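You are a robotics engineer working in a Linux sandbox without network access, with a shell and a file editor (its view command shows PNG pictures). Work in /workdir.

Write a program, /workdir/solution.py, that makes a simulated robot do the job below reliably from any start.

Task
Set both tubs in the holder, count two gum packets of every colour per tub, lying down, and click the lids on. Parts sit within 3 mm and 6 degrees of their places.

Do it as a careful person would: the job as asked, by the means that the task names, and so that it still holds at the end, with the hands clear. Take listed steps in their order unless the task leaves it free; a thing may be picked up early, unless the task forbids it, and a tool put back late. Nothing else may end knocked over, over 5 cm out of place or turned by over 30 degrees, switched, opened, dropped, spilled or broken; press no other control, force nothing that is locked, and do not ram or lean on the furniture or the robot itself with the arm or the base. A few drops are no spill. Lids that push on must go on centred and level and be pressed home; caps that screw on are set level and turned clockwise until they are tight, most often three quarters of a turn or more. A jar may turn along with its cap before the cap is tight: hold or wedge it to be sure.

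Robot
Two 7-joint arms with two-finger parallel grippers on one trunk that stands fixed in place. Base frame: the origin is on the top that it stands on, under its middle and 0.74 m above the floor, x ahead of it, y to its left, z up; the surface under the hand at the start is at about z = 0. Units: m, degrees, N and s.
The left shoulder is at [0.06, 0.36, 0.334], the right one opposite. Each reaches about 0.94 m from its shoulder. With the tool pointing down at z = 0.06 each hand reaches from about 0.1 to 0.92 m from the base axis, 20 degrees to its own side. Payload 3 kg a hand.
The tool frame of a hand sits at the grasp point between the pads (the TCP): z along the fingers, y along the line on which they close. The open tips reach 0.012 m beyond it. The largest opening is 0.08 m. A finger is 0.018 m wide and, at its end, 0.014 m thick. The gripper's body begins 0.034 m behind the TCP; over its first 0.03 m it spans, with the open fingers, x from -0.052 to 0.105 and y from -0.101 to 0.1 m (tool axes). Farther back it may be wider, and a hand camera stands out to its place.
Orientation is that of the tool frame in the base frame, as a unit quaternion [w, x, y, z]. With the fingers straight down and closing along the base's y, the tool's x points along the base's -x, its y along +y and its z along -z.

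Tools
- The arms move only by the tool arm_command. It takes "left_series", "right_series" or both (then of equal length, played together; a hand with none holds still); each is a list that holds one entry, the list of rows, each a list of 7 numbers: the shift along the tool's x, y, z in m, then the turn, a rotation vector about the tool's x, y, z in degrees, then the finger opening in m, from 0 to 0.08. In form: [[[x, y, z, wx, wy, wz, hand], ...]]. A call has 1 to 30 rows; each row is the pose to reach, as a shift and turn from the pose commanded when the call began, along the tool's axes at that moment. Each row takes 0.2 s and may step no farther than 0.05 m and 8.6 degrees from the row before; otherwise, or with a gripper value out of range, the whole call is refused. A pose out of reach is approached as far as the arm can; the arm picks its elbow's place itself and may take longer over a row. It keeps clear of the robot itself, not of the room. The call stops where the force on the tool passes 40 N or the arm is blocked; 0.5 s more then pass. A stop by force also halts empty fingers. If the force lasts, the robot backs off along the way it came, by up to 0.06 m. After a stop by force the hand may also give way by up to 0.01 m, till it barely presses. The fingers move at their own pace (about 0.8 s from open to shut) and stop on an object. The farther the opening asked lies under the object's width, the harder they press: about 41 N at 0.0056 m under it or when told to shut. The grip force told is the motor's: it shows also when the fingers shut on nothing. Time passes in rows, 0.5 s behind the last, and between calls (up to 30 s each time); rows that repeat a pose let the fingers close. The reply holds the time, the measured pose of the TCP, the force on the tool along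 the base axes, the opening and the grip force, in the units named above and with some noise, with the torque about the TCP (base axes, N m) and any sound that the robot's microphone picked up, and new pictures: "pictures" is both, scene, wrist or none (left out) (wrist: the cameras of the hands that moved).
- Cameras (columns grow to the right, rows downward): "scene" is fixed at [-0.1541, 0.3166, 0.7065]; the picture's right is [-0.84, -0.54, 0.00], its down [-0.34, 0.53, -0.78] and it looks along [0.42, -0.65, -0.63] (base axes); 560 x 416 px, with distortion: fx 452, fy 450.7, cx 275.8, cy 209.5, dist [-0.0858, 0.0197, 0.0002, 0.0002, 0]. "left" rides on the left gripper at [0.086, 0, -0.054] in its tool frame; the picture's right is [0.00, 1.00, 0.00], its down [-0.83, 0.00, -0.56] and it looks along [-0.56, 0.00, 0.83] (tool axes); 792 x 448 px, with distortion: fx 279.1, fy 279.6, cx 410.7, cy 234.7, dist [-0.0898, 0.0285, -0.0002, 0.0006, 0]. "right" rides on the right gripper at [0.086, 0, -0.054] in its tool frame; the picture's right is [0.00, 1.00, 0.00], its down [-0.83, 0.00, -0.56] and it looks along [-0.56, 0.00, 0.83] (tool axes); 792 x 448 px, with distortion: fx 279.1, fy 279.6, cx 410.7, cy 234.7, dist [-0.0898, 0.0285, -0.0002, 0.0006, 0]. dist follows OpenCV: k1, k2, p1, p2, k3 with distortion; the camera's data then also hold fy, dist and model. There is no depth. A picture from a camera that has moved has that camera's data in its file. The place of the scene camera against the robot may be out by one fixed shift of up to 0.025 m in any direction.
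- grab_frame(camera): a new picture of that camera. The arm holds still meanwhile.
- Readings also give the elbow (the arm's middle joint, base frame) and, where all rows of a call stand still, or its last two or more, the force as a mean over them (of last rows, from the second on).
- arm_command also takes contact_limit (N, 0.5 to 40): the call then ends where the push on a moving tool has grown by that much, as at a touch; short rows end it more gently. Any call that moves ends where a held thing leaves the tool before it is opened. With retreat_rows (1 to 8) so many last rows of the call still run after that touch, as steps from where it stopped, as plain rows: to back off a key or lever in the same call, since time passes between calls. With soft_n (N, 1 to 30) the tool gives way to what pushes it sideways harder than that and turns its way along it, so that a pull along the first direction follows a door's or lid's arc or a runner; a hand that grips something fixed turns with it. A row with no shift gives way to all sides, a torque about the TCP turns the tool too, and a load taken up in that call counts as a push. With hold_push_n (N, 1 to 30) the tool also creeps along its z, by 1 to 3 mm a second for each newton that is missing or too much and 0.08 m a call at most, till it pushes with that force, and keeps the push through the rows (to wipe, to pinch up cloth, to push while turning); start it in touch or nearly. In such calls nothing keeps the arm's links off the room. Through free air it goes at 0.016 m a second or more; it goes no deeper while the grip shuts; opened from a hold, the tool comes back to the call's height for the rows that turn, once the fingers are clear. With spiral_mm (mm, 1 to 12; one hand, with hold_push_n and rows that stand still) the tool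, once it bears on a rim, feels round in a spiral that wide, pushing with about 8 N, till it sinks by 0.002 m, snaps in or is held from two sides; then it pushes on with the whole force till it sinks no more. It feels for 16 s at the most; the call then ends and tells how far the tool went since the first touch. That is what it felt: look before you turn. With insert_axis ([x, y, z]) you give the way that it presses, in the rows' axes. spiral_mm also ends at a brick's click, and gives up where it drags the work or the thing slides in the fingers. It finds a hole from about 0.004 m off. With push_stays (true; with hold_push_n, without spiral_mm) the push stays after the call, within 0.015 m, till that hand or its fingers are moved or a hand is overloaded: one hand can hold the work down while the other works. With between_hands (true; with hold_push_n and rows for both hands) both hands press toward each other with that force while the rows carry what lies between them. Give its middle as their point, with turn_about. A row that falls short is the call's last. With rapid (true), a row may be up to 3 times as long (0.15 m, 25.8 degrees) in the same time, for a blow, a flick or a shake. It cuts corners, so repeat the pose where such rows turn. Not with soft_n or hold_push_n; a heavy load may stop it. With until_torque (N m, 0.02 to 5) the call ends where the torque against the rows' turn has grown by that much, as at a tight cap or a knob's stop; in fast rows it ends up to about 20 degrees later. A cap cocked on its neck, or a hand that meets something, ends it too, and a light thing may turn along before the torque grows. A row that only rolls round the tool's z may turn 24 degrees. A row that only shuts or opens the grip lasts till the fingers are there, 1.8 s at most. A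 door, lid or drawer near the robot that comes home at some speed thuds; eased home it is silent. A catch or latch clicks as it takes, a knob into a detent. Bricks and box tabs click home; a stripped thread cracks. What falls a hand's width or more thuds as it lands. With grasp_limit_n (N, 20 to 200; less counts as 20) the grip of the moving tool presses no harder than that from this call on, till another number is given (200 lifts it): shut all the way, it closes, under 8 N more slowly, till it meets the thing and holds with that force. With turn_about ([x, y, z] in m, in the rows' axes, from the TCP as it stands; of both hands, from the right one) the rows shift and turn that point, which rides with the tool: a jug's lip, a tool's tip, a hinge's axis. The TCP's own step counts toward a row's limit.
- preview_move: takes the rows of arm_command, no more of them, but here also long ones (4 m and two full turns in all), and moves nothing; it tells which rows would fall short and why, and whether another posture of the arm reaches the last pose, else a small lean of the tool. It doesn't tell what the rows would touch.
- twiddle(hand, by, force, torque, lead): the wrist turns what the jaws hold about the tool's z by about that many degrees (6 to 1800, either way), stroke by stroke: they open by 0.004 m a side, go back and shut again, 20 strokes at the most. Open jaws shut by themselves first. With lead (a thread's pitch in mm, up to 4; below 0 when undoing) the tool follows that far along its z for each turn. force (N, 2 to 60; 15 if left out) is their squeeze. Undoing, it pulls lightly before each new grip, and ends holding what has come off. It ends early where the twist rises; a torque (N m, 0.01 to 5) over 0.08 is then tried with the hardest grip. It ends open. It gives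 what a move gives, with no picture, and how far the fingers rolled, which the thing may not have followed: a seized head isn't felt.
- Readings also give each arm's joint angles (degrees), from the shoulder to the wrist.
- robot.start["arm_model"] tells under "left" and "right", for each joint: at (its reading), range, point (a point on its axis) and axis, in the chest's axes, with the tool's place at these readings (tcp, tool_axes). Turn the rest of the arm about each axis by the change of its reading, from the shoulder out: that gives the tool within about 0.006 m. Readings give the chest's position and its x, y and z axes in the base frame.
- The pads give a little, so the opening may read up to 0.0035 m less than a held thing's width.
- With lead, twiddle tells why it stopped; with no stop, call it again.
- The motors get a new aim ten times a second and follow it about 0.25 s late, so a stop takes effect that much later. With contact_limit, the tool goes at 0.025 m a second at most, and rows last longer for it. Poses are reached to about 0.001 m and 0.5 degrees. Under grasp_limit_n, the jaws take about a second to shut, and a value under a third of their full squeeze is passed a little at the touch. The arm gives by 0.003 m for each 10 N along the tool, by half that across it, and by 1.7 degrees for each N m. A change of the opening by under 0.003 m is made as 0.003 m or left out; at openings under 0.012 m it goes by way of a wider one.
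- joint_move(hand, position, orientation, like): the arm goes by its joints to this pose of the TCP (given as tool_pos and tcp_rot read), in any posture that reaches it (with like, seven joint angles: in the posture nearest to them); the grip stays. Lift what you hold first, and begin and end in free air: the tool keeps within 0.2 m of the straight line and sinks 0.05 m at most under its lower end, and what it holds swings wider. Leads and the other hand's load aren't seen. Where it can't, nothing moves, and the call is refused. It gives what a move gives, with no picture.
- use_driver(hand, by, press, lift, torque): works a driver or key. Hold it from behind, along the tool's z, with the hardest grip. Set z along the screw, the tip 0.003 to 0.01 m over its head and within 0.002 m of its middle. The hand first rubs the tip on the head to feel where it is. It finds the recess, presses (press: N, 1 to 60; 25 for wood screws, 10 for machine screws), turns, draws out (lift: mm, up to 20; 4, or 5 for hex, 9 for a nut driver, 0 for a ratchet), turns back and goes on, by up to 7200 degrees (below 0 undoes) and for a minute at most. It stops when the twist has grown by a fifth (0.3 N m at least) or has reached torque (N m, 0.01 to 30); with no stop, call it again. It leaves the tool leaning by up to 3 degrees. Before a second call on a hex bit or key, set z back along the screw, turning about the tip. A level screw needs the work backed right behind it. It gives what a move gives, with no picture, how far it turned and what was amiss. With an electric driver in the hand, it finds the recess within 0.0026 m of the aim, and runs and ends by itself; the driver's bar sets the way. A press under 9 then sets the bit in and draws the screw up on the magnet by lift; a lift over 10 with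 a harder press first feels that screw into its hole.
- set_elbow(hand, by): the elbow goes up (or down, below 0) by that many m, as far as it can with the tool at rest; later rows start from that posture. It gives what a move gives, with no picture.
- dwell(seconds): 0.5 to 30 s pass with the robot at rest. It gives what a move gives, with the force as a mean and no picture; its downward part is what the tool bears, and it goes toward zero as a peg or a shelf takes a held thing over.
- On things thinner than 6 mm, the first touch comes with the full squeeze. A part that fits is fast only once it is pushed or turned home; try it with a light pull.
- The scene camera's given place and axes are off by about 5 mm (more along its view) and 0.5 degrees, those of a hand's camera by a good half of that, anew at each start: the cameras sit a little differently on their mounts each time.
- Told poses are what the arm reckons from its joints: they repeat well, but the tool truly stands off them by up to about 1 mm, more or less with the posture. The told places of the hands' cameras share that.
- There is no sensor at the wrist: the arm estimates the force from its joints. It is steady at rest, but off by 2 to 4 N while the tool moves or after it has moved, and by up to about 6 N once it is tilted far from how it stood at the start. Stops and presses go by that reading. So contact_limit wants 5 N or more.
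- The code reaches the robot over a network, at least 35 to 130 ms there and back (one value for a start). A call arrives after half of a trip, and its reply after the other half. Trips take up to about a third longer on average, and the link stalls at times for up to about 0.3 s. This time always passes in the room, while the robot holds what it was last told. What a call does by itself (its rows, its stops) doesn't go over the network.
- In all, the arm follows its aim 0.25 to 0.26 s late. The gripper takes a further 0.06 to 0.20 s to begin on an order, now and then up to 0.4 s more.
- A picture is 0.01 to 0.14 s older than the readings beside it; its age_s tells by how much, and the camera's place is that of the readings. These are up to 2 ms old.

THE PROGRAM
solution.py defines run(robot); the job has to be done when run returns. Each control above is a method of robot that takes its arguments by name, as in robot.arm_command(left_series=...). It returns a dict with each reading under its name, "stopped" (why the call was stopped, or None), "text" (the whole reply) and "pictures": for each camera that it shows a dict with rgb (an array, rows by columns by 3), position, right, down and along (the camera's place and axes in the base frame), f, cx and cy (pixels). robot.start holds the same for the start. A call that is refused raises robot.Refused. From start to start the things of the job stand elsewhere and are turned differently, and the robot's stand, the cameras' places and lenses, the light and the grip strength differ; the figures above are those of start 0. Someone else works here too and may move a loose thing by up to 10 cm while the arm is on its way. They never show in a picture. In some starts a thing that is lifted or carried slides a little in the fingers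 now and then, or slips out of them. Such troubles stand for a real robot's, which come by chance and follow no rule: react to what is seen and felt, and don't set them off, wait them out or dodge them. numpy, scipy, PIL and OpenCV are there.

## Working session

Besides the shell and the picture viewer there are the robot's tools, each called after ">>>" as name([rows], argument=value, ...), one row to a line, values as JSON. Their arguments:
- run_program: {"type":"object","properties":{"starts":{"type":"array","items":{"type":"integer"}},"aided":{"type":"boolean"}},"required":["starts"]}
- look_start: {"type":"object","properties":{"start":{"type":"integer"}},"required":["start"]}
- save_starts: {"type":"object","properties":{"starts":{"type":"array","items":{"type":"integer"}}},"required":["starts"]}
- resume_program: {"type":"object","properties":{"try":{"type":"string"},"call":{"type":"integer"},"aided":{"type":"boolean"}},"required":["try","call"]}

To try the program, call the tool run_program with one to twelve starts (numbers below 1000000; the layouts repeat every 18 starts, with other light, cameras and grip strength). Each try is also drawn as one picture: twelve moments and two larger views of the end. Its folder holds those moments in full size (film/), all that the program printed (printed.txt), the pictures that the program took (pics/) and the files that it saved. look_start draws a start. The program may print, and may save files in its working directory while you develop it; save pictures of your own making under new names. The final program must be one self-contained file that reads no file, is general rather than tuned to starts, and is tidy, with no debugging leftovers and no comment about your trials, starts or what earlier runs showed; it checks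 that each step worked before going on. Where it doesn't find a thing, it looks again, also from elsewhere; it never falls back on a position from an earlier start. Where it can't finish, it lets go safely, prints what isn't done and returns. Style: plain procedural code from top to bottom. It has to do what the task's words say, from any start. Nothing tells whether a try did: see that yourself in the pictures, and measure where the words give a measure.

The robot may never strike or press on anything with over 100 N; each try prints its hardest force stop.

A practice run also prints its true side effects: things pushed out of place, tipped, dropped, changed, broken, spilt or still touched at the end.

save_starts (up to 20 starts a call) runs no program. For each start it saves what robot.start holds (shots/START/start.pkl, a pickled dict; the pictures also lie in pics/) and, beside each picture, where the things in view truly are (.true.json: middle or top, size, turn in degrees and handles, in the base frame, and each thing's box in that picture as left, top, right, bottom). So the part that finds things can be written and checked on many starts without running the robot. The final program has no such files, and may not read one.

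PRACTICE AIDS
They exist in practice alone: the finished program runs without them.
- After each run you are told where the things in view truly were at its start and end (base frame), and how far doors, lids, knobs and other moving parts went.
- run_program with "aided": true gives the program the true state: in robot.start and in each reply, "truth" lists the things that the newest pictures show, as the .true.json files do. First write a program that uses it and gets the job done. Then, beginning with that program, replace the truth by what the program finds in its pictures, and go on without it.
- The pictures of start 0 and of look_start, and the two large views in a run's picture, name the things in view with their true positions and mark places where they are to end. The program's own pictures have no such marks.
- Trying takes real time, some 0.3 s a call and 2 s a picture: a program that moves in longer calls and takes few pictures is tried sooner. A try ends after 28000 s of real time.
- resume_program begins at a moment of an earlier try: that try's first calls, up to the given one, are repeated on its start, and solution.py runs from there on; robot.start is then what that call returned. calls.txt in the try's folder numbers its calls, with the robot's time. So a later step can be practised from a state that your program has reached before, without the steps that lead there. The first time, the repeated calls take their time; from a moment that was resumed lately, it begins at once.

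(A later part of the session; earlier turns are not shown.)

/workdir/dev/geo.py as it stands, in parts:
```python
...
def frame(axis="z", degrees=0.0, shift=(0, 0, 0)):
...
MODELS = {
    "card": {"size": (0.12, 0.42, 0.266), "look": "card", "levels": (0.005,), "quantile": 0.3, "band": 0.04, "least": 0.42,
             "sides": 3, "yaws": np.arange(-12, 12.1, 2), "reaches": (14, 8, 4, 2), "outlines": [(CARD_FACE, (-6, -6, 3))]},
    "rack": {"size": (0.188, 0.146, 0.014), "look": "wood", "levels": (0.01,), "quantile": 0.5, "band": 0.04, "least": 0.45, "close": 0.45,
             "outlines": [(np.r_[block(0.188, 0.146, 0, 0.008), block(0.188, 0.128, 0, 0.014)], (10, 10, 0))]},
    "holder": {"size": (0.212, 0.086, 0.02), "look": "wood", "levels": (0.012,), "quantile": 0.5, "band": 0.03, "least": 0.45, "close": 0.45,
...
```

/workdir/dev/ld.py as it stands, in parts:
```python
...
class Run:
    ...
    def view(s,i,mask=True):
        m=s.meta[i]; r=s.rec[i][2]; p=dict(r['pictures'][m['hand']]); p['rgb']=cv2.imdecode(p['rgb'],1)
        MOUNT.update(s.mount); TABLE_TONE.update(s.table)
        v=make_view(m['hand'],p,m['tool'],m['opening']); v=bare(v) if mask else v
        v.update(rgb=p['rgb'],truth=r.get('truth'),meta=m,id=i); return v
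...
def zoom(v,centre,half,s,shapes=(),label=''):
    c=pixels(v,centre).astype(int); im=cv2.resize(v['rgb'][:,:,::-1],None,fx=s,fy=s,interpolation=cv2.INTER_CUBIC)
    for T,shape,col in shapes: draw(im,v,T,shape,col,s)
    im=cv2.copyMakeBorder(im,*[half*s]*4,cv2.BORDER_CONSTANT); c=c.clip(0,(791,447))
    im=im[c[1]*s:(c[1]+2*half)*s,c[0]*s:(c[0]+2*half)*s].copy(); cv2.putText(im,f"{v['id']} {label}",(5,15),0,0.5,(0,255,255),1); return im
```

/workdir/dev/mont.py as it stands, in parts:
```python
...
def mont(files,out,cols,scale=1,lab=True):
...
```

>>> run_program(starts=[108,109,110,111,112,113,114,115,116,117,118,119], aided=true)

```text
start 108: the program ran to its end; ended at 1153 s after 636 calls; force stops 0; side effects: portion purple is still touched; picture: runs/014_start108/film.png
truly, at the start (base frame, m): clear gum tub middle [0.068, -0.132, 0.033], turned -137.0 degrees; thick gum packet middle [0.167, -0.552, 0.019], turned 23.0 degrees; thick gum packet middle [0.185, -0.594, 0.019], turned 23.0 degrees; thick gum packet middle [0.313, -0.121, 0.019], turned -1.0 degrees; thick gum packet middle [0.392, -0.03, 0.019], turned -1.0 degrees; thick gum packet middle [0.391, -0.076, 0.019], turned -1.0 degrees; thick gum packet middle [0.391, -0.122, 0.019], turned -1.0 degrees; thick gum packet middle [0.315, 0.017, 0.019], turned -1.0 degrees; thick gum packet middle [0.314, -0.029, 0.019], turned -1.0 degrees; clear gum tub middle [0.418, -0.436, 0.033], turned 5.0 degrees; thick gum packet middle [0.222, -0.679, 0.019], turned 23.0 degrees; thick gum packet middle [0.294, -0.648, 0.019], turned 23.0 degrees; thick gum packet middle [0.239, -0.521, 0.019], turned 23.0 degrees; thick gum packet middle [0.257, -0.563, 0.019],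 turned 23.0 degrees; thick gum packet middle [0.204, -0.637, 0.019], turned 23.0 degrees; thick gum packet middle [0.275, -0.606, 0.019], turned 23.0 degrees
truly, at the end (base frame, m): clear gum tub middle [0.319, -0.278, 0.041], turned 90.0 degrees; thick gum packet middle [0.167, -0.553, 0.019], turned 24.0 degrees; thick gum packet middle [0.186, -0.595, 0.019], turned 24.0 degrees; thick gum packet middle [0.321, -0.37, 0.023], turned -180.0 degrees; thick gum packet middle [0.409, -0.204, 0.757], turned 20.0 degrees; thick gum packet middle [0.391, -0.122, 0.019], turned -1.0 degrees; thick gum packet middle [0.315, 0.017, 0.019], turned -1.0 degrees; thick gum packet middle [0.497, 0.0, 0.011], turned 45.0 degrees; clear gum tub middle [0.321, -0.383, 0.041], turned -90.0 degrees; thick gum packet middle [0.321, -0.362, 0.023], turned -180.0 degrees; thick gum packet middle [0.32, -0.354, 0.023], turned 0.0 degrees; thick gum packet middle [0.239, -0.522, 0.019], turned 24.0 degrees; thick gum packet middle [0.257, -0.564, 0.019], turned 24.0 degrees; thick gum packet middle [0.204, -0.637, 0.019], turned 24.0 degrees; thick gum packet middle [0.275, -0.606, 0.019], turned 23.0 degrees; thick gum packet middle [0.313, -0.075, 0.019], turned -1.0 degrees
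le "solution.py", line 1251, in keep_trying
    print("Setback:", setback)
    ~~~~~^^^^^^^^^^^^^^^^^^^^^
  File "solution.py", line 1443, in print
    if len(_D["setbacks"]) > MAX_SETBACKS: raise KeyboardInterrupt
                                           ^^^^^^^^^^^^^^^^^^^^^^^
KeyboardInterrupt

calls 636 pics 134 real 1184s cpu 134s setbacks 15 ['155 the right arm has no clear way', "184 the green can't be brought to its place", '213 the right hand was held up', "287 the orange can't be brought to its place"]

start 109: the program ran to its end; ended at 1312 s after 734 calls; force stops 3, the hardest at 40 N; side effects: none; picture: runs/014_start109/film.png
truly, at the start (base frame, m): clear gum tub middle [0.426, 0.146, 0.033], turned -165.0 degrees; thick gum packet middle [0.256, -0.291, 0.019], turned 36.0 degrees; thick gum packet middle [0.283, -0.328, 0.019], turned 36.0 degrees; thick gum packet middle [0.226, 0.19, 0.019], turned 2.0 degrees; thick gum packet middle [0.3, 0.285, 0.019], turned 2.0 degrees; thick gum packet middle [0.302, 0.239, 0.019], turned 2.0 degrees; thick gum packet middle [0.304, 0.193, 0.019], turned 2.0 degrees; thick gum packet middle [0.221, 0.328, 0.019], turned 2.0 degrees; thick gum packet middle [0.222, 0.282, 0.019], turned 2.0 degrees; clear gum tub middle [0.495, -0.058, 0.033], turned -81.0 degrees; thick gum packet middle [0.338, -0.402, 0.019], turned 36.0 degrees; thick gum packet middle [0.401, -0.356, 0.019], turned 36.0 degrees; thick gum packet middle [0.319, -0.245, 0.019], turned 36.0 degrees; thick gum packet middle [0.346, -0.282, 0.019], turned 36.0 degrees; thick gum packet middle [0.311, -0.365, 0.019], turned 36.0 degrees; thick gum packet middle [0.373, -0.319, 0.019], turned 36.0 degrees
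truly, at the end (base frame, m): clear gum tub middle [0.32, -0.081, 0.041], turned 90.0 degrees; thick gum packet middle [0.32, 0.053, 0.023], turned 0.0 degrees; thick gum packet middle [0.321, -0.057, 0.023], turned 180.0 degrees; thick gum packet middle [0.321, 0.029, 0.023], turned 180.0 degrees; thick gum packet middle [0.32, 0.037, 0.023], turned 0.0 degrees; thick gum packet middle [0.322, 0.009, 0.023], turned -180.0 degrees; thick gum packet middle [0.318, -0.093, 0.023], turned 0.0 degrees; thick gum packet middle [0.322, 0.001, 0.023], turned 0.0 degrees; thick gum packet middle [0.323, -0.101, 0.023], turned 0.0 degrees; clear gum tub middle [0.321, 0.022, 0.041], turned -90.0 degrees; thick gum packet middle [0.319, 0.045, 0.023], turned 0.0 degrees; thick gum packet middle [0.318, -0.049, 0.023], turned 180.0 degrees; thick gum packet middle [0.321, -0.074, 0.023], turned -180.0 degrees; thick gum packet middle [0.322, -0.065, 0.023], turned 0.0 degrees; thick gum packet middle [0.319, 0.021, 0.023], turned 0.0 degrees; thick gum packet middle [0.318, -0.084, 0.023], turned 0.0 degrees
le "solution.py", line 1251, in keep_trying
    print("Setback:", setback)
    ~~~~~^^^^^^^^^^^^^^^^^^^^^
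  File "solution.py", line 1443, in print
    if len(_D["setbacks"]) > MAX_SETBACKS: raise KeyboardInterrupt
                                           ^^^^^^^^^^^^^^^^^^^^^^^
KeyboardInterrupt

calls 734 pics 196 real 1259s cpu 56s setbacks 15 ['73 the tub does not go into its pocket', '219 the right hand was held up', '254 the left hand was held up', '281 the left hand was held up']

start 110: the program ran to its end; ended at 869 s after 473 calls; force stops 0; side effects: none; picture: runs/014_start110/film.png
truly, at the start (base frame, m): clear gum tub middle [0.524, 0.272, 0.033], turned 173.0 degrees; thick gum packet middle [0.33, -0.244, 0.019], turned -36.0 degrees; thick gum packet middle [0.303, -0.282, 0.019], turned -36.0 degrees; thick gum packet middle [0.239, 0.216, 0.019], turned -11.0 degrees; thick gum packet middle [0.334, 0.291, 0.019], turned -11.0 degrees; thick gum packet middle [0.325, 0.245, 0.019], turned -11.0 degrees; thick gum packet middle [0.316, 0.2, 0.019], turned -11.0 degrees; thick gum packet middle [0.266, 0.351, 0.019], turned -11.0 degrees; thick gum packet middle [0.257, 0.306, 0.019], turned -11.0 degrees; clear gum tub middle [0.428, -0.064, 0.033], turned 151.0 degrees; thick gum packet middle [0.25, -0.357, 0.019], turned -36.0 degrees; thick gum packet middle [0.314, -0.402, 0.019], turned -36.0 degrees; thick gum packet middle [0.394, -0.29, 0.019], turned -36.0 degrees; thick gum packet middle [0.367, -0.327, 0.019], turned -36.0 degrees; thick gum packet middle [0.277, -0.319, 0.019], turned -36.0 degrees; thick gum packet middle [0.34, -0.365, 0.019], turned -36.0 degrees
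truly, at the end (base frame, m): clear gum tub middle [0.32, -0.082, 0.041], turned 90.0 degrees; thick gum packet middle [0.323, -0.051, 0.023], turned 180.0 degrees; thick gum packet middle [0.323, -0.059, 0.023], turned 180.0 degrees; thick gum packet middle [0.187, 0.209, 0.019], turned -11.0 degrees; thick gum packet middle [0.321, -0.076, 0.023], turned 180.0 degrees; thick gum packet middle [0.321, -0.085, 0.023], turned 180.0 degrees; thick gum packet middle [0.321, -0.095, 0.023], turned 180.0 degrees; thick gum packet middle [0.203, 0.051, 0.011], turned 45.0 degrees; thick gum packet middle [0.32, 0.022, 0.023], turned 1.0 degrees; clear gum tub middle [0.321, 0.022, 0.041], turned -90.0 degrees; thick gum packet middle [0.321, 0.045, 0.023], turned -180.0 degrees; thick gum packet middle [0.32, 0.005, 0.016], turned -177.0 degrees; thick gum packet middle [0.32, -0.067, 0.023], turned 0.0 degrees; thick gum packet middle [0.322, 0.037, 0.023], turned -180.0 degrees; thick gum packet middle [0.273, -0.327, 0.019], turned -36.0 degrees; thick gum packet middle [0.336, -0.372, 0.019], turned -36.0 degrees
le "solution.py", line 1251, in keep_trying
    print("Setback:", setback)
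    ~~~~~^^^^^^^^^^^^^^^^^^^^^
  File "solution.py", line 1443, in print
    if len(_D["setbacks"]) > MAX_SETBACKS: raise KeyboardInterrupt
                                           ^^^^^^^^^^^^^^^^^^^^^^^
KeyboardInterrupt

calls 473 pics 119 real 919s cpu 42s setbacks 15 ['68 the tub does not go into its pocket', '186 the right hand was held up', '263 the left arm refuses the way', '267 the left arm refuses the way']

start 111: the program ran to its end; ended at 960 s after 484 calls; force stops 0; side effects: portion purple is still touched; picture: runs/014_start111/film.png
truly, at the start (base frame, m): clear gum tub middle [0.062, 0.151, 0.033], turned -113.0 degrees; thick gum packet middle [0.396, -0.075, 0.019], turned 2.0 degrees; thick gum packet middle [0.398, -0.121, 0.019], turned 2.0 degrees; thick gum packet middle [0.308, 0.259, 0.019], turned -2.0 degrees; thick gum packet middle [0.388, 0.349, 0.019], turned -2.0 degrees; thick gum packet middle [0.387, 0.303, 0.019], turned -2.0 degrees; thick gum packet middle [0.386, 0.257, 0.019], turned -2.0 degrees; thick gum packet middle [0.312, 0.397, 0.019], turned -2.0 degrees; thick gum packet middle [0.31, 0.351, 0.019], turned -2.0 degrees; clear gum tub middle [0.204, -0.35, 0.033], turned -12.0 degrees; thick gum packet middle [0.401, -0.213, 0.019], turned 2.0 degrees; thick gum packet middle [0.479, -0.21, 0.019], turned 2.0 degrees; thick gum packet middle [0.474, -0.072, 0.019], turned 2.0 degrees; thick gum packet middle [0.476, -0.118, 0.019], turned 2.0 degrees; thick gum packet middle [0.399, -0.167, 0.019], turned 2.0 degrees; thick gum packet middle [0.477, -0.164, 0.019], turned 2.0 degrees
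truly, at the end (base frame, m): clear gum tub middle [0.32, 0.018, 0.041], turned 90.0 degrees; thick gum packet middle [0.319, 0.152, 0.022], turned 180.0 degrees; thick gum packet middle [0.319, 0.144, 0.022], turned 180.0 degrees; thick gum packet middle [0.308, 0.256, 0.019], turned -2.0 degrees; thick gum packet middle [0.388, 0.347, 0.019], turned -1.0 degrees; thick gum packet middle [0.387, 0.3, 0.019], turned -1.0 degrees; thick gum packet middle [0.386, 0.255, 0.019], turned -1.0 degrees; thick gum packet middle [0.311, 0.394, 0.019], turned -3.0 degrees; thick gum packet middle [0.31, 0.349, 0.019], turned -2.0 degrees; clear gum tub middle [0.321, 0.123, 0.041], turned 90.0 degrees; thick gum packet middle [0.401, -0.214, 0.019], turned 2.0 degrees; thick gum packet middle [0.479, -0.212, 0.019], turned 2.0 degrees; thick gum packet middle [0.322, 0.136, 0.022], turned 0.0 degrees; thick gum packet middle [0.476, -0.12, 0.019], turned 2.0 degrees; thick gum packet middle [0.4, -0.168, 0.019], turned 2.0 degrees; thick gum packet middle [0.322, 0.12, 0.043], turned 179.0 degrees
le "solution.py", line 1251, in keep_trying
    print("Setback:", setback)
    ~~~~~^^^^^^^^^^^^^^^^^^^^^
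  File "solution.py", line 1443, in print
    if len(_D["setbacks"]) > MAX_SETBACKS: raise KeyboardInterrupt
                                           ^^^^^^^^^^^^^^^^^^^^^^^
KeyboardInterrupt

calls 484 pics 125 real 964s cpu 45s setbacks 15 ['72 the tub does not go into its pocket', '107 the left hand was held up', '111 the left hand was held up', '120 the left arm refuses the way']

start 112: the program ran to its end; ended at 962 s after 527 calls; force stops 0; side effects: none; picture: runs/014_start112/film.png
truly, at the start (base frame, m): clear gum tub middle [0.588, 0.257, 0.033], turned 28.0 degrees; thick gum packet middle [0.294, -0.197, 0.019], turned -13.0 degrees; thick gum packet middle [0.283, -0.242, 0.019], turned -13.0 degrees; thick gum packet middle [0.184, 0.182, 0.019], turned -29.0 degrees; thick gum packet middle [0.297, 0.225, 0.019], turned -29.0 degrees; thick gum packet middle [0.274, 0.185, 0.019], turned -29.0 degrees; thick gum packet middle [0.252, 0.145, 0.019], turned -29.0 degrees; thick gum packet middle [0.25, 0.303, 0.019], turned -29.0 degrees; thick gum packet middle [0.228, 0.263, 0.019], turned -29.0 degrees; clear gum tub middle [0.416, 0.022, 0.033], turned -107.0 degrees; thick gum packet middle [0.262, -0.332, 0.019], turned -13.0 degrees; thick gum packet middle [0.338, -0.349, 0.019], turned -13.0 degrees; thick gum packet middle [0.37, -0.215, 0.019], turned -13.0 degrees; thick gum packet middle [0.359, -0.26, 0.019], turned -13.0 degrees; thick gum packet middle [0.273, -0.287, 0.019], turned -13.0 degrees; thick gum packet middle [0.349, -0.304, 0.019], turned -13.0 degrees
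truly, at the end (base frame, m): clear gum tub middle [0.32, 0.023, 0.041], turned 90.0 degrees; thick gum packet middle [0.322, -0.059, 0.023], turned -179.0 degrees; thick gum packet middle [0.321, 0.054, 0.023], turned -179.0 degrees; thick gum packet middle [0.319, -0.096, 0.023], turned -179.0 degrees; clear gum tub middle [0.32, -0.082, 0.041], turned -90.0 degrees; thick gum packet middle [0.321, 0.046, 0.023], turned -179.0 degrees; thick gum packet middle [0.319, -0.067, 0.023], turned 1.0 degrees; thick gum packet middle [0.321, -0.076, 0.023], turned -179.0 degrees; thick gum packet middle [0.323, -0.103, 0.023], turned -179.0 degrees; thick gum packet middle [0.32, -0.112, 0.023], turned -179.0 degrees; thick gum packet middle [0.2, -0.001, 0.011], turned 45.0 degrees; red tub lid middle [0.32, 0.023, 0.077], turned -90.0 degrees; red tub lid middle [0.554, -0.414, 0.008], turned 98.0 degrees
Not done: a white packet is missing from a tub; a lid is not on
calls 527 pics 130 real 947s cpu 37s setbacks 11 ['86 the tub is not in the right hand', '182 the right hand was held up', '228 the right hand was held up', '367 the left hand was held up']

start 113: the program ran to its end; ended at 943 s after 551 calls; force stops 0; side effects: none; picture: runs/014_start113/film.png
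truly, at the start (base frame, m): clear gum tub middle [0.362, 0.022, 0.033], turned -7.0 degrees; thick gum packet middle [0.208, -0.215, 0.019], turned -10.0 degrees; thick gum packet middle [0.2, -0.261, 0.019], turned -10.0 degrees; thick gum packet middle [0.254, 0.156, 0.019], turned 1.0 degrees; thick gum packet middle [0.331, 0.249, 0.019], turned 1.0 degrees; thick gum packet middle [0.331, 0.203, 0.019], turned 1.0 degrees; thick gum packet middle [0.332, 0.157, 0.019], turned 1.0 degrees; thick gum packet middle [0.252, 0.294, 0.019], turned 1.0 degrees; thick gum packet middle [0.253, 0.248, 0.019], turned 1.0 degrees; clear gum tub middle [0.473, -0.271, 0.033], turned -84.0 degrees; thick gum packet middle [0.184, -0.351, 0.019], turned -10.0 degrees; thick gum packet middle [0.261, -0.365, 0.019], turned -10.0 degrees; thick gum packet middle [0.285, -0.229, 0.019], turned -10.0 degrees; thick gum packet middle [0.277, -0.274, 0.019], turned -10.0 degrees; thick gum packet middle [0.192, -0.306, 0.019], turned -10.0 degrees; thick gum packet middle [0.269, -0.319, 0.019], turned -10.0 degrees
truly, at the end (base frame, m): clear gum tub middle [0.27, 0.022, 0.041], turned 90.0 degrees; thick gum packet middle [0.271, 0.054, 0.023], turned 0.0 degrees; thick gum packet middle [0.27, -0.051, 0.023], turned 0.0 degrees; thick gum packet middle [0.268, 0.022, 0.016], turned -179.0 degrees; thick gum packet middle [0.269, -0.075, 0.023], turned -180.0 degrees; thick gum packet middle [0.27, -0.086, 0.023], turned -180.0 degrees; thick gum packet middle [0.27, -0.095, 0.023], turned 0.0 degrees; thick gum packet middle [0.27, -0.002, 0.023], turned -180.0 degrees; thick gum packet middle [0.269, -0.01, 0.023], turned -180.0 degrees; clear gum tub middle [0.27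, -0.082, 0.041], turned -90.0 degrees; thick gum packet middle [0.269, 0.046, 0.023], turned 0.0 degrees; thick gum packet middle [0.27, -0.059, 0.023], turned 0.0 degrees; thick gum packet middle [0.269, 0.038, 0.023], turned 0.0 degrees; thick gum packet middle [0.27, -0.067, 0.023], turned 0.0 degrees; thick gum packet middle [0.271, 0.02, 0.031], turned 180.0 degrees; thick gum packet middle [0.271, 0.006, 0.023], turned 0.0 degrees
Both tubs are filled and closed.
calls 551 pics 133 real 959s cpu 36s setbacks 5 ['86 the left arm refuses the way', '106 the left arm refuses the way', '344 the right hand was held up', '394 the left hand was held up']

start 114: the program ran to its end; ended at 1430 s after 817 calls; force stops 0; side effects: none; picture: runs/014_start114/film.png
truly, at the start (base frame, m): clear gum tub middle [0.441, -0.207, 0.033], turned -133.0 degrees; thick gum packet middle [0.162, -0.574, 0.019], turned 37.0 degrees; thick gum packet middle [0.189, -0.611, 0.019], turned 37.0 degrees; thick gum packet middle [0.143, -0.211, 0.019], turned -25.0 degrees; thick gum packet middle [0.252, -0.161, 0.019], turned -25.0 degrees; thick gum packet middle [0.233, -0.202, 0.019], turned -25.0 degrees; thick gum packet middle [0.213, -0.244, 0.019], turned -25.0 degrees; thick gum packet middle [0.201, -0.086, 0.019], turned -25.0 degrees; thick gum packet middle [0.182, -0.127, 0.019], turned -25.0 degrees; clear gum tub middle [0.417, -0.377, 0.033], turned -3.0 degrees; thick gum packet middle [0.244, -0.685, 0.019], turned 37.0 degrees; thick gum packet middle [0.307, -0.638, 0.019], turned 37.0 degrees; thick gum packet middle [0.224, -0.528, 0.019], turned 37.0 degrees; thick gum packet middle [0.252, -0.565, 0.019], turned 37.0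 degrees; thick gum packet middle [0.217, -0.648, 0.019], turned 37.0 degrees; thick gum packet middle [0.279, -0.602, 0.019], turned 37.0 degrees
truly, at the end (base frame, m): clear gum tub middle [0.32, -0.277, 0.041], turned -90.0 degrees; thick gum packet middle [0.32, -0.376, 0.023], turned -180.0 degrees; thick gum packet middle [0.323, -0.411, 0.023], turned -180.0 degrees; clear gum tub middle [0.321, -0.382, 0.041], turned -90.0 degrees; thick gum packet middle [0.319, -0.395, 0.023], turned -180.0 degrees; thick gum packet middle [0.319, -0.386, 0.023], turned 0.0 degrees; thick gum packet middle [0.32, -0.403, 0.023], turned 0.0 degrees; red tub lid middle [0.421, 0.07, 0.008], turned -124.0 degrees; red tub lid middle [0.32, -0.277, 0.077], turned 90.0 degrees; red price ball middle [0.42, 0.19, 0.034], turned -90.0 degrees; wooden peg rest middle [0.42, 0.19, 0.011], turned -90.0 degrees; lollipop middle [0.291, 0.156, 0.053], turned 58.0 degrees; lollipop middle [0.289, 0.212, 0.053], turned 58.0 degrees; lollipop middle [0.29, 0.264, 0.053], turned 21.0 degrees; wooden lollipop rack middle [0.29, 0.265, 0.016], turned -90.0 degrees; narrow crown middle [0.42, 0.313, 0.021], turned -90.0 degrees
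le "solution.py", line 1251, in keep_trying
    print("Setback:", setback)
    ~~~~~^^^^^^^^^^^^^^^^^^^^^
  File "solution.py", line 1443, in print
    if len(_D["setbacks"]) > MAX_SETBACKS: raise KeyboardInterrupt
                                           ^^^^^^^^^^^^^^^^^^^^^^^
KeyboardInterrupt

calls 817 pics 177 real 1411s cpu 96s setbacks 15 ['78 the tub does not go into its pocket', "144 the green can't be brought to its place", '167 a green is not where it was', "458 the white can't be brought to its place"]

start 115: the program ran to its end; ended at 1005 s after 631 calls; force stops 0; side effects: portion white is still touched; picture: runs/014_start115/film.png
truly, at the start (base frame, m): clear gum tub middle [0.408, -0.415, 0.033], turned 99.0 degrees; thick gum packet middle [0.231, -0.575, 0.019], turned -26.0 degrees; thick gum packet middle [0.211, -0.616, 0.019], turned -26.0 degrees; thick gum packet middle [0.263, -0.259, 0.019], turned 24.0 degrees; thick gum packet middle [0.298, -0.143, 0.019], turned 24.0 degrees; thick gum packet middle [0.316, -0.185, 0.019], turned 24.0 degrees; thick gum packet middle [0.335, -0.227, 0.019], turned 24.0 degrees; thick gum packet middle [0.208, -0.132, 0.019], turned 24.0 degrees; thick gum packet middle [0.226, -0.174, 0.019], turned 24.0 degrees; clear gum tub middle [0.45, -0.664, 0.033], turned -17.0 degrees; thick gum packet middle [0.171, -0.699, 0.019], turned -26.0 degrees; thick gum packet middle [0.241, -0.733, 0.019], turned -26.0 degrees; thick gum packet middle [0.302, -0.609, 0.019], turned -26.0 degrees; thick gum packet middle [0.281, -0.65, 0.019], turned -26.0 degrees; thick gum packet middle [0.191, -0.657, 0.019], turned -26.0 degrees; thick gum packet middle [0.261, -0.692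, 0.019], turned -26.0 degrees
truly, at the end (base frame, m): clear gum tub middle [0.321, -0.378, 0.041], turned 90.0 degrees; thick gum packet middle [0.32, -0.499, 0.016], turned 19.0 degrees; thick gum packet middle [0.32, -0.467, 0.023], turned 0.0 degrees; thick gum packet middle [0.321, -0.371, 0.023], turned 0.0 degrees; thick gum packet middle [0.324, -0.363, 0.023], turned -180.0 degrees; thick gum packet middle [0.319, -0.391, 0.023], turned 0.0 degrees; thick gum packet middle [0.32, -0.381, 0.023], turned 0.0 degrees; thick gum packet middle [0.208, -0.134, 0.019], turned 24.0 degrees; thick gum packet middle [0.32, -0.399, 0.023], turned 0.0 degrees; clear gum tub middle [0.321, -0.481, 0.041], turned -90.0 degrees; thick gum packet middle [0.323, -0.355, 0.023], turned 0.0 degrees; thick gum packet middle [0.322, -0.347, 0.023], turned 0.0 degrees; thick gum packet middle [0.302, -0.608, 0.019], turned -27.0 degrees; thick gum packet middle [0.32, -0.476, 0.023], turned 0.0 degrees; thick gum packet middle [0.261, -0.69, 0.019], turned -27.0 degrees; thick gum packet middle [0.246, -0.219, 0.134], turned 24.0 degrees
lution.py", line 1407, in wrapped
    t = time.process_time(); b = before and before(*a, **k); r = f(*a, **k)
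                                                                 ~^^^^^^^^^
  File "solution.py", line 1099, in find_again
    near = thing["near"]
           ~~~~~^^^^^^^^
KeyError: 'near'

calls 631 pics 119 real 1047s cpu 85s setbacks 11 ['65 the tub does not go into its pocket', '107 the tub does not go into its pocket', '181 the right arm has no clear way', "206 the green can't be brought to its place"]

start 116: the program ran to its end; ended at 1227 s after 696 calls; force stops 0; side effects: portion purple is still touched; picture: runs/014_start116/film.png
truly, at the start (base frame, m): clear gum tub middle [0.45, -0.51, 0.033], turned -120.0 degrees; thick gum packet middle [0.132, -0.622, 0.019], turned 36.0 degrees; thick gum packet middle [0.159, -0.659, 0.019], turned 36.0 degrees; thick gum packet middle [0.194, -0.269, 0.019], turned 21.0 degrees; thick gum packet middle [0.233, -0.155, 0.019], turned 21.0 degrees; thick gum packet middle [0.25, -0.198, 0.019], turned 21.0 degrees; thick gum packet middle [0.266, -0.241, 0.019], turned 21.0 degrees; thick gum packet middle [0.144, -0.14, 0.019], turned 21.0 degrees; thick gum packet middle [0.16, -0.183, 0.019], turned 21.0 degrees; clear gum tub middle [0.41, -0.668, 0.033], turned -77.0 degrees; thick gum packet middle [0.213, -0.733, 0.019], turned 36.0 degrees; thick gum packet middle [0.276, -0.687, 0.019], turned 36.0 degrees; thick gum packet middle [0.195, -0.576, 0.019], turned 36.0 degrees; thick gum packet middle [0.222, -0.613, 0.019], turned 36.0 degrees; thick gum packet middle [0.186, -0.696, 0.019], turned 36.0 degrees; thick gum packet middle [0.249, -0.65, 0.019], turned 36.0 degrees
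truly, at the end (base frame, m): clear gum tub middle [0.321, -0.379, 0.041], turned 90.0 degrees; thick gum packet middle [0.132, -0.622, 0.019], turned 36.0 degrees; thick gum packet middle [0.159, -0.659, 0.019], turned 36.0 degrees; thick gum packet middle [0.401, -0.254, 0.011], turned 91.0 degrees; thick gum packet middle [0.324, -0.365, 0.022], turned 180.0 degrees; thick gum packet middle [0.32, -0.382, 0.022], turned 0.0 degrees; thick gum packet middle [0.321, -0.376, 0.043], turned 1.0 degrees; thick gum packet middle [0.145, -0.143, 0.019], turned 21.0 degrees; thick gum packet middle [0.162, -0.186, 0.019], turned 21.0 degrees; clear gum tub middle [0.32, -0.482, 0.041], turned -90.0 degrees; thick gum packet middle [0.321, -0.357, 0.022], turned 0.0 degrees; thick gum packet middle [0.323, -0.349, 0.022], turned 0.0 degrees; thick gum packet middle [0.195, -0.576, 0.019], turned 36.0 degrees; thick gum packet middle [0.222, -0.613, 0.019], turned 36.0 degrees; thick gum packet middle [0.186, -0.696, 0.019], turned 36.0 degrees; thick gum packet middle [0.249, -0.65, 0.019], turned 36.0 degrees
le "solution.py", line 1251, in keep_trying
    print("Setback:", setback)
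    ~~~~~^^^^^^^^^^^^^^^^^^^^^
  File "solution.py", line 1443, in print
    if len(_D["setbacks"]) > MAX_SETBACKS: raise KeyboardInterrupt
                                           ^^^^^^^^^^^^^^^^^^^^^^^
KeyboardInterrupt

calls 696 pics 158 real 1208s cpu 70s setbacks 15 ["103 the green can't be brought to its place", "180 the green can't be brought to its place", '298 the left hand was held up', '350 the left hand was held up']

start 117: the program ran to its end; ended at 583 s after 369 calls; force stops 0; side effects: portion teal is still touched; picture: runs/014_start117/film.png
truly, at the start (base frame, m): clear gum tub middle [0.466, -0.131, 0.033], turned 139.0 degrees; thick gum packet middle [0.291, -0.319, 0.019], turned 0.0 degrees; thick gum packet middle [0.291, -0.365, 0.019], turned 0.0 degrees; thick gum packet middle [0.224, 0.108, 0.019], turned -9.0 degrees; thick gum packet middle [0.315, 0.187, 0.019], turned -9.0 degrees; thick gum packet middle [0.308, 0.141, 0.019], turned -9.0 degrees; thick gum packet middle [0.301, 0.096, 0.019], turned -9.0 degrees; thick gum packet middle [0.245, 0.244, 0.019], turned -9.0 degrees; thick gum packet middle [0.238, 0.198, 0.019], turned -9.0 degrees; clear gum tub middle [0.188, -0.539, 0.033], turned 164.0 degrees; thick gum packet middle [0.291, -0.457, 0.019], turned 0.0 degrees; thick gum packet middle [0.369, -0.457, 0.019], turned 0.0 degrees; thick gum packet middle [0.369, -0.319, 0.019], turned 0.0 degrees; thick gum packet middle [0.369, -0.365, 0.019], turned 0.0 degrees; thick gum packet middle [0.291, -0.411, 0.019], turned 0.0 degrees; thick gum packet middle [0.369, -0.411, 0.019], turned 0.0 degrees
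truly, at the end (base frame, m): clear gum tub middle [0.32, -0.079, 0.041], turned 90.0 degrees; thick gum packet middle [0.319, -0.176, 0.023], turned -179.0 degrees; thick gum packet middle [0.32, -0.047, 0.023], turned 0.0 degrees; thick gum packet middle [0.318, -0.072, 0.023], turned -180.0 degrees; thick gum packet middle [0.32, -0.063, 0.023], turned 0.0 degrees; thick gum packet middle [0.319, -0.082, 0.023], turned 0.0 degrees; thick gum packet middle [0.32, -0.092, 0.023], turned 0.0 degrees; thick gum packet middle [0.32, -0.1, 0.023], turned -180.0 degrees; clear gum tub middle [0.321, -0.181, 0.041], turned -90.0 degrees; thick gum packet middle [0.456, -0.359, 0.152], turned 89.0 degrees; thick gum packet middle [0.318, -0.055, 0.023], turned 0.0 degrees; thick gum packet middle [0.369, -0.318, 0.019], turned 0.0 degrees; thick gum packet middle [0.369, -0.364, 0.019], turned 0.0 degrees; thick gum packet middle [0.291, -0.409, 0.019], turned 0.0 degrees; thick gum packet middle [0.368, -0.41, 0.019], turned 0.0 degrees; thick gum packet middle [0.321, -0.108, 0.023], turned -180.0 degrees
lution.py", line 1407, in wrapped
    t = time.process_time(); b = before and before(*a, **k); r = f(*a, **k)
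                                                                 ~^^^^^^^^^
  File "solution.py", line 1099, in find_again
    near = thing["near"]
           ~~~~~^^^^^^^^
KeyError: 'near'

calls 369 pics 75 real 643s cpu 35s setbacks 5 ['111 the left arm refuses the way', '116 the left arm refuses the way', '236 the right hand was held up', "341 the green can't be brought to its place"]

start 118: the program ran to its end; ended at 642 s after 361 calls; force stops 0; side effects: none; picture: runs/014_start118/film.png
truly, at the start (base frame, m): clear gum tub middle [0.482, 0.265, 0.033], turned 39.0 degrees; thick gum packet middle [0.208, -0.293, 0.019], turned -7.0 degrees; thick gum packet middle [0.203, -0.338, 0.019], turned -7.0 degrees; thick gum packet middle [0.28, 0.017, 0.019], turned 25.0 degrees; thick gum packet middle [0.312, 0.133, 0.019], turned 25.0 degrees; thick gum packet middle [0.332, 0.091, 0.019], turned 25.0 degrees; thick gum packet middle [0.351, 0.049, 0.019], turned 25.0 degrees; thick gum packet middle [0.222, 0.142, 0.019], turned 25.0 degrees; thick gum packet middle [0.242, 0.1, 0.019], turned 25.0 degrees; clear gum tub middle [0.432, -0.248, 0.033], turned 5.0 degrees; thick gum packet middle [0.192, -0.43, 0.019], turned -7.0 degrees; thick gum packet middle [0.27, -0.439, 0.019], turned -7.0 degrees; thick gum packet middle [0.285, -0.301, 0.019], turned -7.0 degrees; thick gum packet middle [0.28, -0.347, 0.019], turned -7.0 degrees; thick gum packet middle [0.197, -0.384, 0.019], turned -7.0 degrees; thick gum packet middle [0.275, -0.393, 0.019], turned -7.0 degrees
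truly, at the end (base frame, m): clear gum tub middle [0.32, -0.181, 0.041], turned -90.0 degrees; thick gum packet middle [0.321, -0.149, 0.023], turned 0.0 degrees; thick gum packet middle [0.203, -0.338, 0.019], turned -7.0 degrees; thick gum packet middle [0.28, 0.017, 0.019], turned 25.0 degrees; thick gum packet middle [0.319, -0.194, 0.023], turned 179.0 degrees; thick gum packet middle [0.319, -0.202, 0.023], turned 0.0 degrees; thick gum packet middle [0.319, -0.173, 0.031], turned 180.0 degrees; thick gum packet middle [0.222, 0.142, 0.019], turned 25.0 degrees; thick gum packet middle [0.321, -0.173, 0.016], turned 0.0 degrees; clear gum tub middle [0.32, -0.077, 0.041], turned 90.0 degrees; thick gum packet middle [0.192, -0.43, 0.019], turned -7.0 degrees; thick gum packet middle [0.27, -0.439, 0.019], turned -7.0 degrees; thick gum packet middle [0.285, -0.301, 0.019], turned -7.0 degrees; thick gum packet middle [0.319, -0.157, 0.023], turned 180.0 degrees; thick gum packet middle [0.197, -0.384, 0.019], turned -7.0 degrees; thick gum packet middle [0.275, -0.393, 0.019], turned -7.0 degrees
le "solution.py", line 1251, in keep_trying
    print("Setback:", setback)
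    ~~~~~^^^^^^^^^^^^^^^^^^^^^
  File "solution.py", line 1443, in print
    if len(_D["setbacks"]) > MAX_SETBACKS: raise KeyboardInterrupt
                                           ^^^^^^^^^^^^^^^^^^^^^^^
KeyboardInterrupt

calls 361 pics 90 real 689s cpu 43s setbacks 15 ['109 the left arm refuses the way', '112 the left arm refuses the way', '119 the right hand was held up', '124 the right hand was held up']

start 119: the program ran to its end; ended at 744 s after 459 calls; force stops 0; side effects: none; picture: runs/014_start119/film.png
truly, at the start (base frame, m): clear gum tub middle [0.403, 0.188, 0.033], turned 33.0 degrees; thick gum packet middle [0.268, -0.248, 0.019], turned -7.0 degrees; thick gum packet middle [0.263, -0.293, 0.019], turned -7.0 degrees; thick gum packet middle [0.17, 0.142, 0.019], turned -8.0 degrees; thick gum packet middle [0.261, 0.222, 0.019], turned -8.0 degrees; thick gum packet middle [0.254, 0.176, 0.019], turned -8.0 degrees; thick gum packet middle [0.248, 0.131, 0.019], turned -8.0 degrees; thick gum packet middle [0.191, 0.279, 0.019], turned -8.0 degrees; thick gum packet middle [0.184, 0.233, 0.019], turned -8.0 degrees; thick gum packet middle [0.252, -0.385, 0.019], turned -7.0 degrees; thick gum packet middle [0.329, -0.394, 0.019], turned -7.0 degrees; thick gum packet middle [0.346, -0.257, 0.019], turned -7.0 degrees; thick gum packet middle [0.34, -0.303, 0.019], turned -7.0 degrees; thick gum packet middle [0.257, -0.339, 0.019], turned -7.0 degrees; thick gum packet middle [0.335, -0.348, 0.019], turned -7.0 degrees; thick gum packet middle [0.177, 0.188, 0.019], turned -8.0 degrees
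truly, at the end (base frame, m): clear gum tub middle [0.32, -0.083, 0.041], turned 90.0 degrees; thick gum packet middle [0.321, -0.051, 0.023], turned 0.0 degrees; thick gum packet middle [0.32, -0.059, 0.023], turned 0.0 degrees; thick gum packet middle [0.32, 0.009, 0.023], turned 0.0 degrees; thick gum packet middle [0.32, -0.007, 0.023], turned 0.0 degrees; clear gum tub middle [0.321, 0.022, 0.041], turned -90.0 degrees; thick gum packet middle [0.25, -0.39, 0.019], turned -9.0 degrees; thick gum packet middle [0.321, 0.029, 0.023], turned 0.0 degrees; thick gum packet middle [0.323, 0.001, 0.023], turned -180.0 degrees; red tub lid middle [0.32, -0.083, 0.077], turned 90.0 degrees
Not done: a green packet is missing from a tub; a lid is not on
calls 459 pics 98 real 780s cpu 30s setbacks 9 ['88 the tub does not go into its pocket', '264 the left arm refuses the way', '267 the left arm refuses the way', '294 the left arm refuses the way']
```

```bash
cd /workdir; for s in 108 109 110 111 112 113 114 115 116 117 118 119; do echo "## $s: $(grep '== tune' runs/014_start$s/log.txt | sed -E 's/== tune (.)[a-z]+ .*-> /\1/; s/ +/ /g; s/\.([0-9][0-9])[0-9]*( |\])/.\1\2/g' | tr '\n' ' ' | cut -c1-200)"; done; for s in 109 110 111 114 115 119; do echo "## $s"; grep -B4 "does not go into" runs/014_start$s/log.txt | grep -v "^--" | sed -E "s/np.float64//g; s/stopped in row ([0-9]+) \((left|right) hand\): /r\1 /; s/ arm_c / /; s/the force on the tool changed by as much as was asked.{0,40}/touch /" | cut -c1-150 | head -4; done
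```

```text
## 108: l[ 2.35 -0.47 -2.75 -0.29 0.2 0.02] (0.31 -0.32 0.00 y90.1) 0.7s r[ 0.31 0.88 0.83 -0.22 0.30 -0.06] (0.32 -0.33 0.00 y90.1) 0.7s 
## 109: r[-2.37 0.48 8.28 -0.31 0.53 -0.05] (0.32 -0.03 0.00 y90.3) 0.7s l[ 2.65 0.52 2.82 0.10 -0.36 -0.01] (0.31 -0.02 0.00 y89.9) 0.7s 
## 110: r[ 0.78 0.16 0.29 -0.78 -0.25 -0.07] (0.31 -0.02 0.00 y89.9) 0.7s l[-2.06 3.36 -2.22 -0.03 0.21 0.05] (0.32 -0.03 0.00 y90.2) 0.7s 
## 111: r[ 0.54 -0.34 4.46 0.90 -0.84 0.15] (0.32 0.06 0.00 y88.9) 0.7s l[ 1.73 -3.84 -4.49 -0.25 0.09 0.07] (0.31 0.06 0.00 y89.6) 0.7s 
## 112: r[ 0.47 0.11 -3.63 -0.48 0.07 -0.06] (0.31 -0.02 0.00 y90.1) 0.7s l[-3.71 -2.09 -2.96 -0.23 0.51 -0.22] (0.32 -0.02 0.00 y90.5) 0.7s 
## 113: r[-0.99 1.92 2.46 -0.28 0.41 -0.04] (0.26 -0.03 0.00 y90.0) 0.6s l[-2.46 2.05 -5.51 0.00 0.07 0.16] (0.27 -0.02 0.00 y90.1) 0.7s 
## 114: r[ 0.20 -3.33 -1.93 -0.46 0.44 0.23] (0.31 -0.33 0.00 y90.1) 0.6s l[ 2.33 -0.19 0.85 -0.18 -0.01 -0.39] (0.32 -0.32 0.00 y89.9) 0.9s 
## 115: r[-2.36 2.37 -0.43 -0.08 -0.00 -0.22] (0.32 -0.42 0.00 y90.1) 0.6s l[-1.31 2.94 -2.71 -0.06 0.54 -0.21] (0.32 -0.42 0.00 y90.2) 1.0s 
## 116: r[-3.72 -0.73 -3.87 -0.28 0.03 -0.10] (0.32 -0.42 0.00 y89.8) 0.6s l[-0.60 -3.48 -3.98 -0.18 0.09 -0.43] (0.32 -0.43 0.00 y90.2) 1.2s 
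## 117: r[-0.02 -1.22 -3.06 -0.04 0.35 -0.11] (0.32 -0.12 0.00 y90.1) 0.6s l[-3.80 -4.65 -2.25 -0.62 1.09 -0.39] (0.31 -0.13 0.00 y91.1) 0.7s 
## 118: r[-1.37 -1.67 7.44 -0.34 0.23 -0.45] (0.32 -0.13 0.00 y90.3) 0.7s l[-0.36 0.77 1.51 -0.24 0.08 -0.03] (0.32 -0.12 0.00 y90.1) 0.7s 
## 119: r[-0.93 -1.83 2.65 -0.55 -0.12 0.08] (0.31 -0.03 0.00 y89.9) 0.7s l[ 0.25 0.10 -1.18 -0.03 0.85 -0.05] (0.32 -0.03 0.00 y90.3) 0.7s 
## 109
     hold err[-0.2 0.1 -1.1 mm 0.6 deg tilt 0]
71 t134 seat_tub<keep_trying r [0.3221, -0.0827, 0.0951] F [-0.2, 0.5, -0.1] op 0.0575 [39, 3, 7, 160, -2, 17, -42]   
72 t136 lower<seat_tub r [0.3217, -0.082, 0.0699] F [-0.6, 1.0, 0.4] op 0.0575 [39, 9, 6, 159, -5, 12, -40]  STOP r10 touch 
73 t138 lower<seat_tub r [0.3217, -0.0821, 0.07] F [-0.4, 0.9, 0.9] op 0.0575 [39, 9, 6, 159, -5, 12, -40]  STOP r2 touch 
## 110
     hold err[0.8 -3.0 0.0 mm 0.5 deg tilt 0]
66 t135 seat_tub<keep_trying l [0.321, 0.0221, 0.095] F [-0.5, -3.0, -0.7] op 0.0577 [39, 9, 12, 151, -5, 20, -34]   
67 t138 lower<seat_tub l [0.3218, 0.0209, 0.0711] F [-0.5, -3.7, 2.7] op 0.0577 [40, 14, 11, 150, -8, 16, -32]  STOP r11 touch 
68 t139 lower<seat_tub l [0.3217, 0.0207, 0.0709] F [-1.0, -4.8, 4.0] op 0.0577 [40, 14, 11, 150, -9, 17, -32]  STOP r3 touch 
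## 111
     hold err[0.7 -2.9 0.2 mm -0.2 deg tilt 0]
70 t142 seat_tub<keep_trying r [0.3257, 0.0109, 0.095] F [1.8, -0.1, -1.0] op 0.0576 [49, 14, 6, 140, -12, 35, -23]   
71 t145 lower<seat_tub r [0.326, 0.0113, 0.0722] F [0.8, -0.1, 0.8] op 0.0576 [49, 18, 6, 139, -14, 32, -22]  STOP r10 touch 
72 t146 lower<seat_tub r [0.326, 0.0111, 0.0722] F [0.9, -0.3, 0.5] op 0.0576 [49, 18, 6, 139, -14, 32, -22]  STOP r3 touch 
## 114
     hold err[0.4 2.0 0.4 mm -0.0 deg tilt 0]
76 t155 seat_tub<keep_trying l [0.3223, -0.277, 0.0956] F [-3.0, -0.5, 2.6] op 0.0576 [57, 42, 12, 93, -12, 46, -196]   {'head pan, tilt': '[-23.6, 60
77 t158 lower<seat_tub l [0.3209, -0.277, 0.0707] F [-2.5, 0.5, 0.8] op 0.0576 [58, 45, 11, 93, -11, 44, -196]  STOP r12 touch ilt': '[-23.6, 60.7]'}
78 t159 lower<seat_tub l [0.321, -0.2769, 0.0705] F [-3.6, 0.6, -0.2] op 0.0576 [58, 45, 11, 93, -11, 44, -196]  STOP r3 touch tilt': '[-23.6, 60.7]'}
## 115
     hold err[0.0 1.4 0.1 mm -0.1 deg tilt 0]
63 t135 seat_tub<keep_trying r [0.3197, -0.4816, 0.0951] F [0.6, -1.2, 0.5] op 0.0578 [-24, -6, -5, 168, 33, 32, 30]   
64 t138 lower<seat_tub r [0.3203, -0.4817, 0.0698] F [0.8, 0.4, 1.4] op 0.0578 [-23, 1, -5, 166, 40, 28, 24]  STOP r11 touch 
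65 t139 lower<seat_tub r [0.3203, -0.4815, 0.0697] F [1.0, -0.2, -0.6] op 0.0578 [-23, 1, -5, 166, 40, 28, 24]  STOP r2 touch 
## 119
     hold err[0.5 -0.8 -0.3 mm -0.2 deg tilt 0]
86 t161 seat_tub<keep_trying r [0.32, 0.0225, 0.0953] F [-0.9, 1.4, -1.6] op 0.0577 [45, 13, 10, 144, -6, 23, -30]   
87 t164 lower<seat_tub r [0.3201, 0.0226, 0.0704] F [0.1, 2.0, -0.7] op 0.0577 [46, 17, 9, 144, -8, 20, -29]  STOP r10 touch 
88 t165 lower<seat_tub r [0.3201, 0.0225, 0.0702] F [-1.4, 1.9, 0.7] op 0.0577 [46, 17, 9, 144, -8, 19, -28]  STOP r3 touch 
```

```bash
cd /workdir; for s in 109 111 117 118; do grep '== tune' runs/014_start$s/log.txt | sed -E 's/ +/ /g; s/\.([0-9][0-9])[0-9]*( |\])/.\1\2/g' | cut -c1-200; done; cat > /tmp/a.py <<'E'
exec(open('/workdir/dev/ld.py').read())
ims=[]
for s,h in ((111,'right'),(117,'left')):
    R=Run(f'014_start{s}')
    ids=[i for i in R.ids('tune') if R.meta[i]['hand']==h]
    for i in ids[:5]:
        v=R.view(i); H=[t for t in v['meta']['things'] if t['kind']=='holder'][0]['pose']
        T=frame('z',90,(round(H[0,3],2),round(H[1,3],2),0))
        ims.append(cv2.resize(zoom(v,T[:3,3],140,2,[(T,MODELS['holder']['outlines'][0][0],(0,255,0))]),(330,330),interpolation=cv2.INTER_AREA))
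    ims+= [ims[-1]*0]*(5-len(ids))
mont(ims,'v/a.png',5)
E
OMP_NUM_THREADS=1 python3 /tmp/a.py
```

```text
== tune right [-0.09 1.33 8.27 0.00 0.00 0.13] -> [-2.37 0.48 8.28 -0.31 0.53 -0.05] (0.32 -0.03 0.00 y90.3) 0.7s
== tune left [-0.53 0.59 3.24 0.00 -0.00 -0.03] -> [ 2.65 0.52 2.82 0.10 -0.36 -0.01] (0.31 -0.02 0.00 y89.9) 0.7s
== tune right [-3.33 -4.26 1.43 0.00 0.00 0.03 ] -> [ 0.54 -0.34 4.46 0.90 -0.84 0.15] (0.32 0.06 0.00 y88.9) 0.7s
== tune left [ 1.65 -0.79 -3.21 0.00 0.00 -0.11] -> [ 1.73 -3.84 -4.49 -0.25 0.09 0.07] (0.31 0.06 0.00 y89.6) 0.7s
== tune right [ 0.45 -1.87 -3.00 0.00 0.00 0.07] -> [-0.02 -1.22 -3.06 -0.04 0.35 -0.11] (0.32 -0.12 0.00 y90.1) 0.6s
== tune left [ 0.10 -1.75 -1.72 0.00 0.00 0.52] -> [-3.80 -4.65 -2.25 -0.62 1.09 -0.39] (0.31 -0.13 0.00 y91.1) 0.7s
== tune right [ 0.20 -1.16 7.63 0.00 -0.00 -0.22] -> [-1.37 -1.67 7.44 -0.34 0.23 -0.45] (0.32 -0.13 0.00 y90.3) 0.7s
== tune left [-1.18 1.69 1.49 -0.00 0.00 0.10] -> [-0.36 0.77 1.51 -0.24 0.08 -0.03] (0.32 -0.12 0.00 y90.1) 0.7s
```

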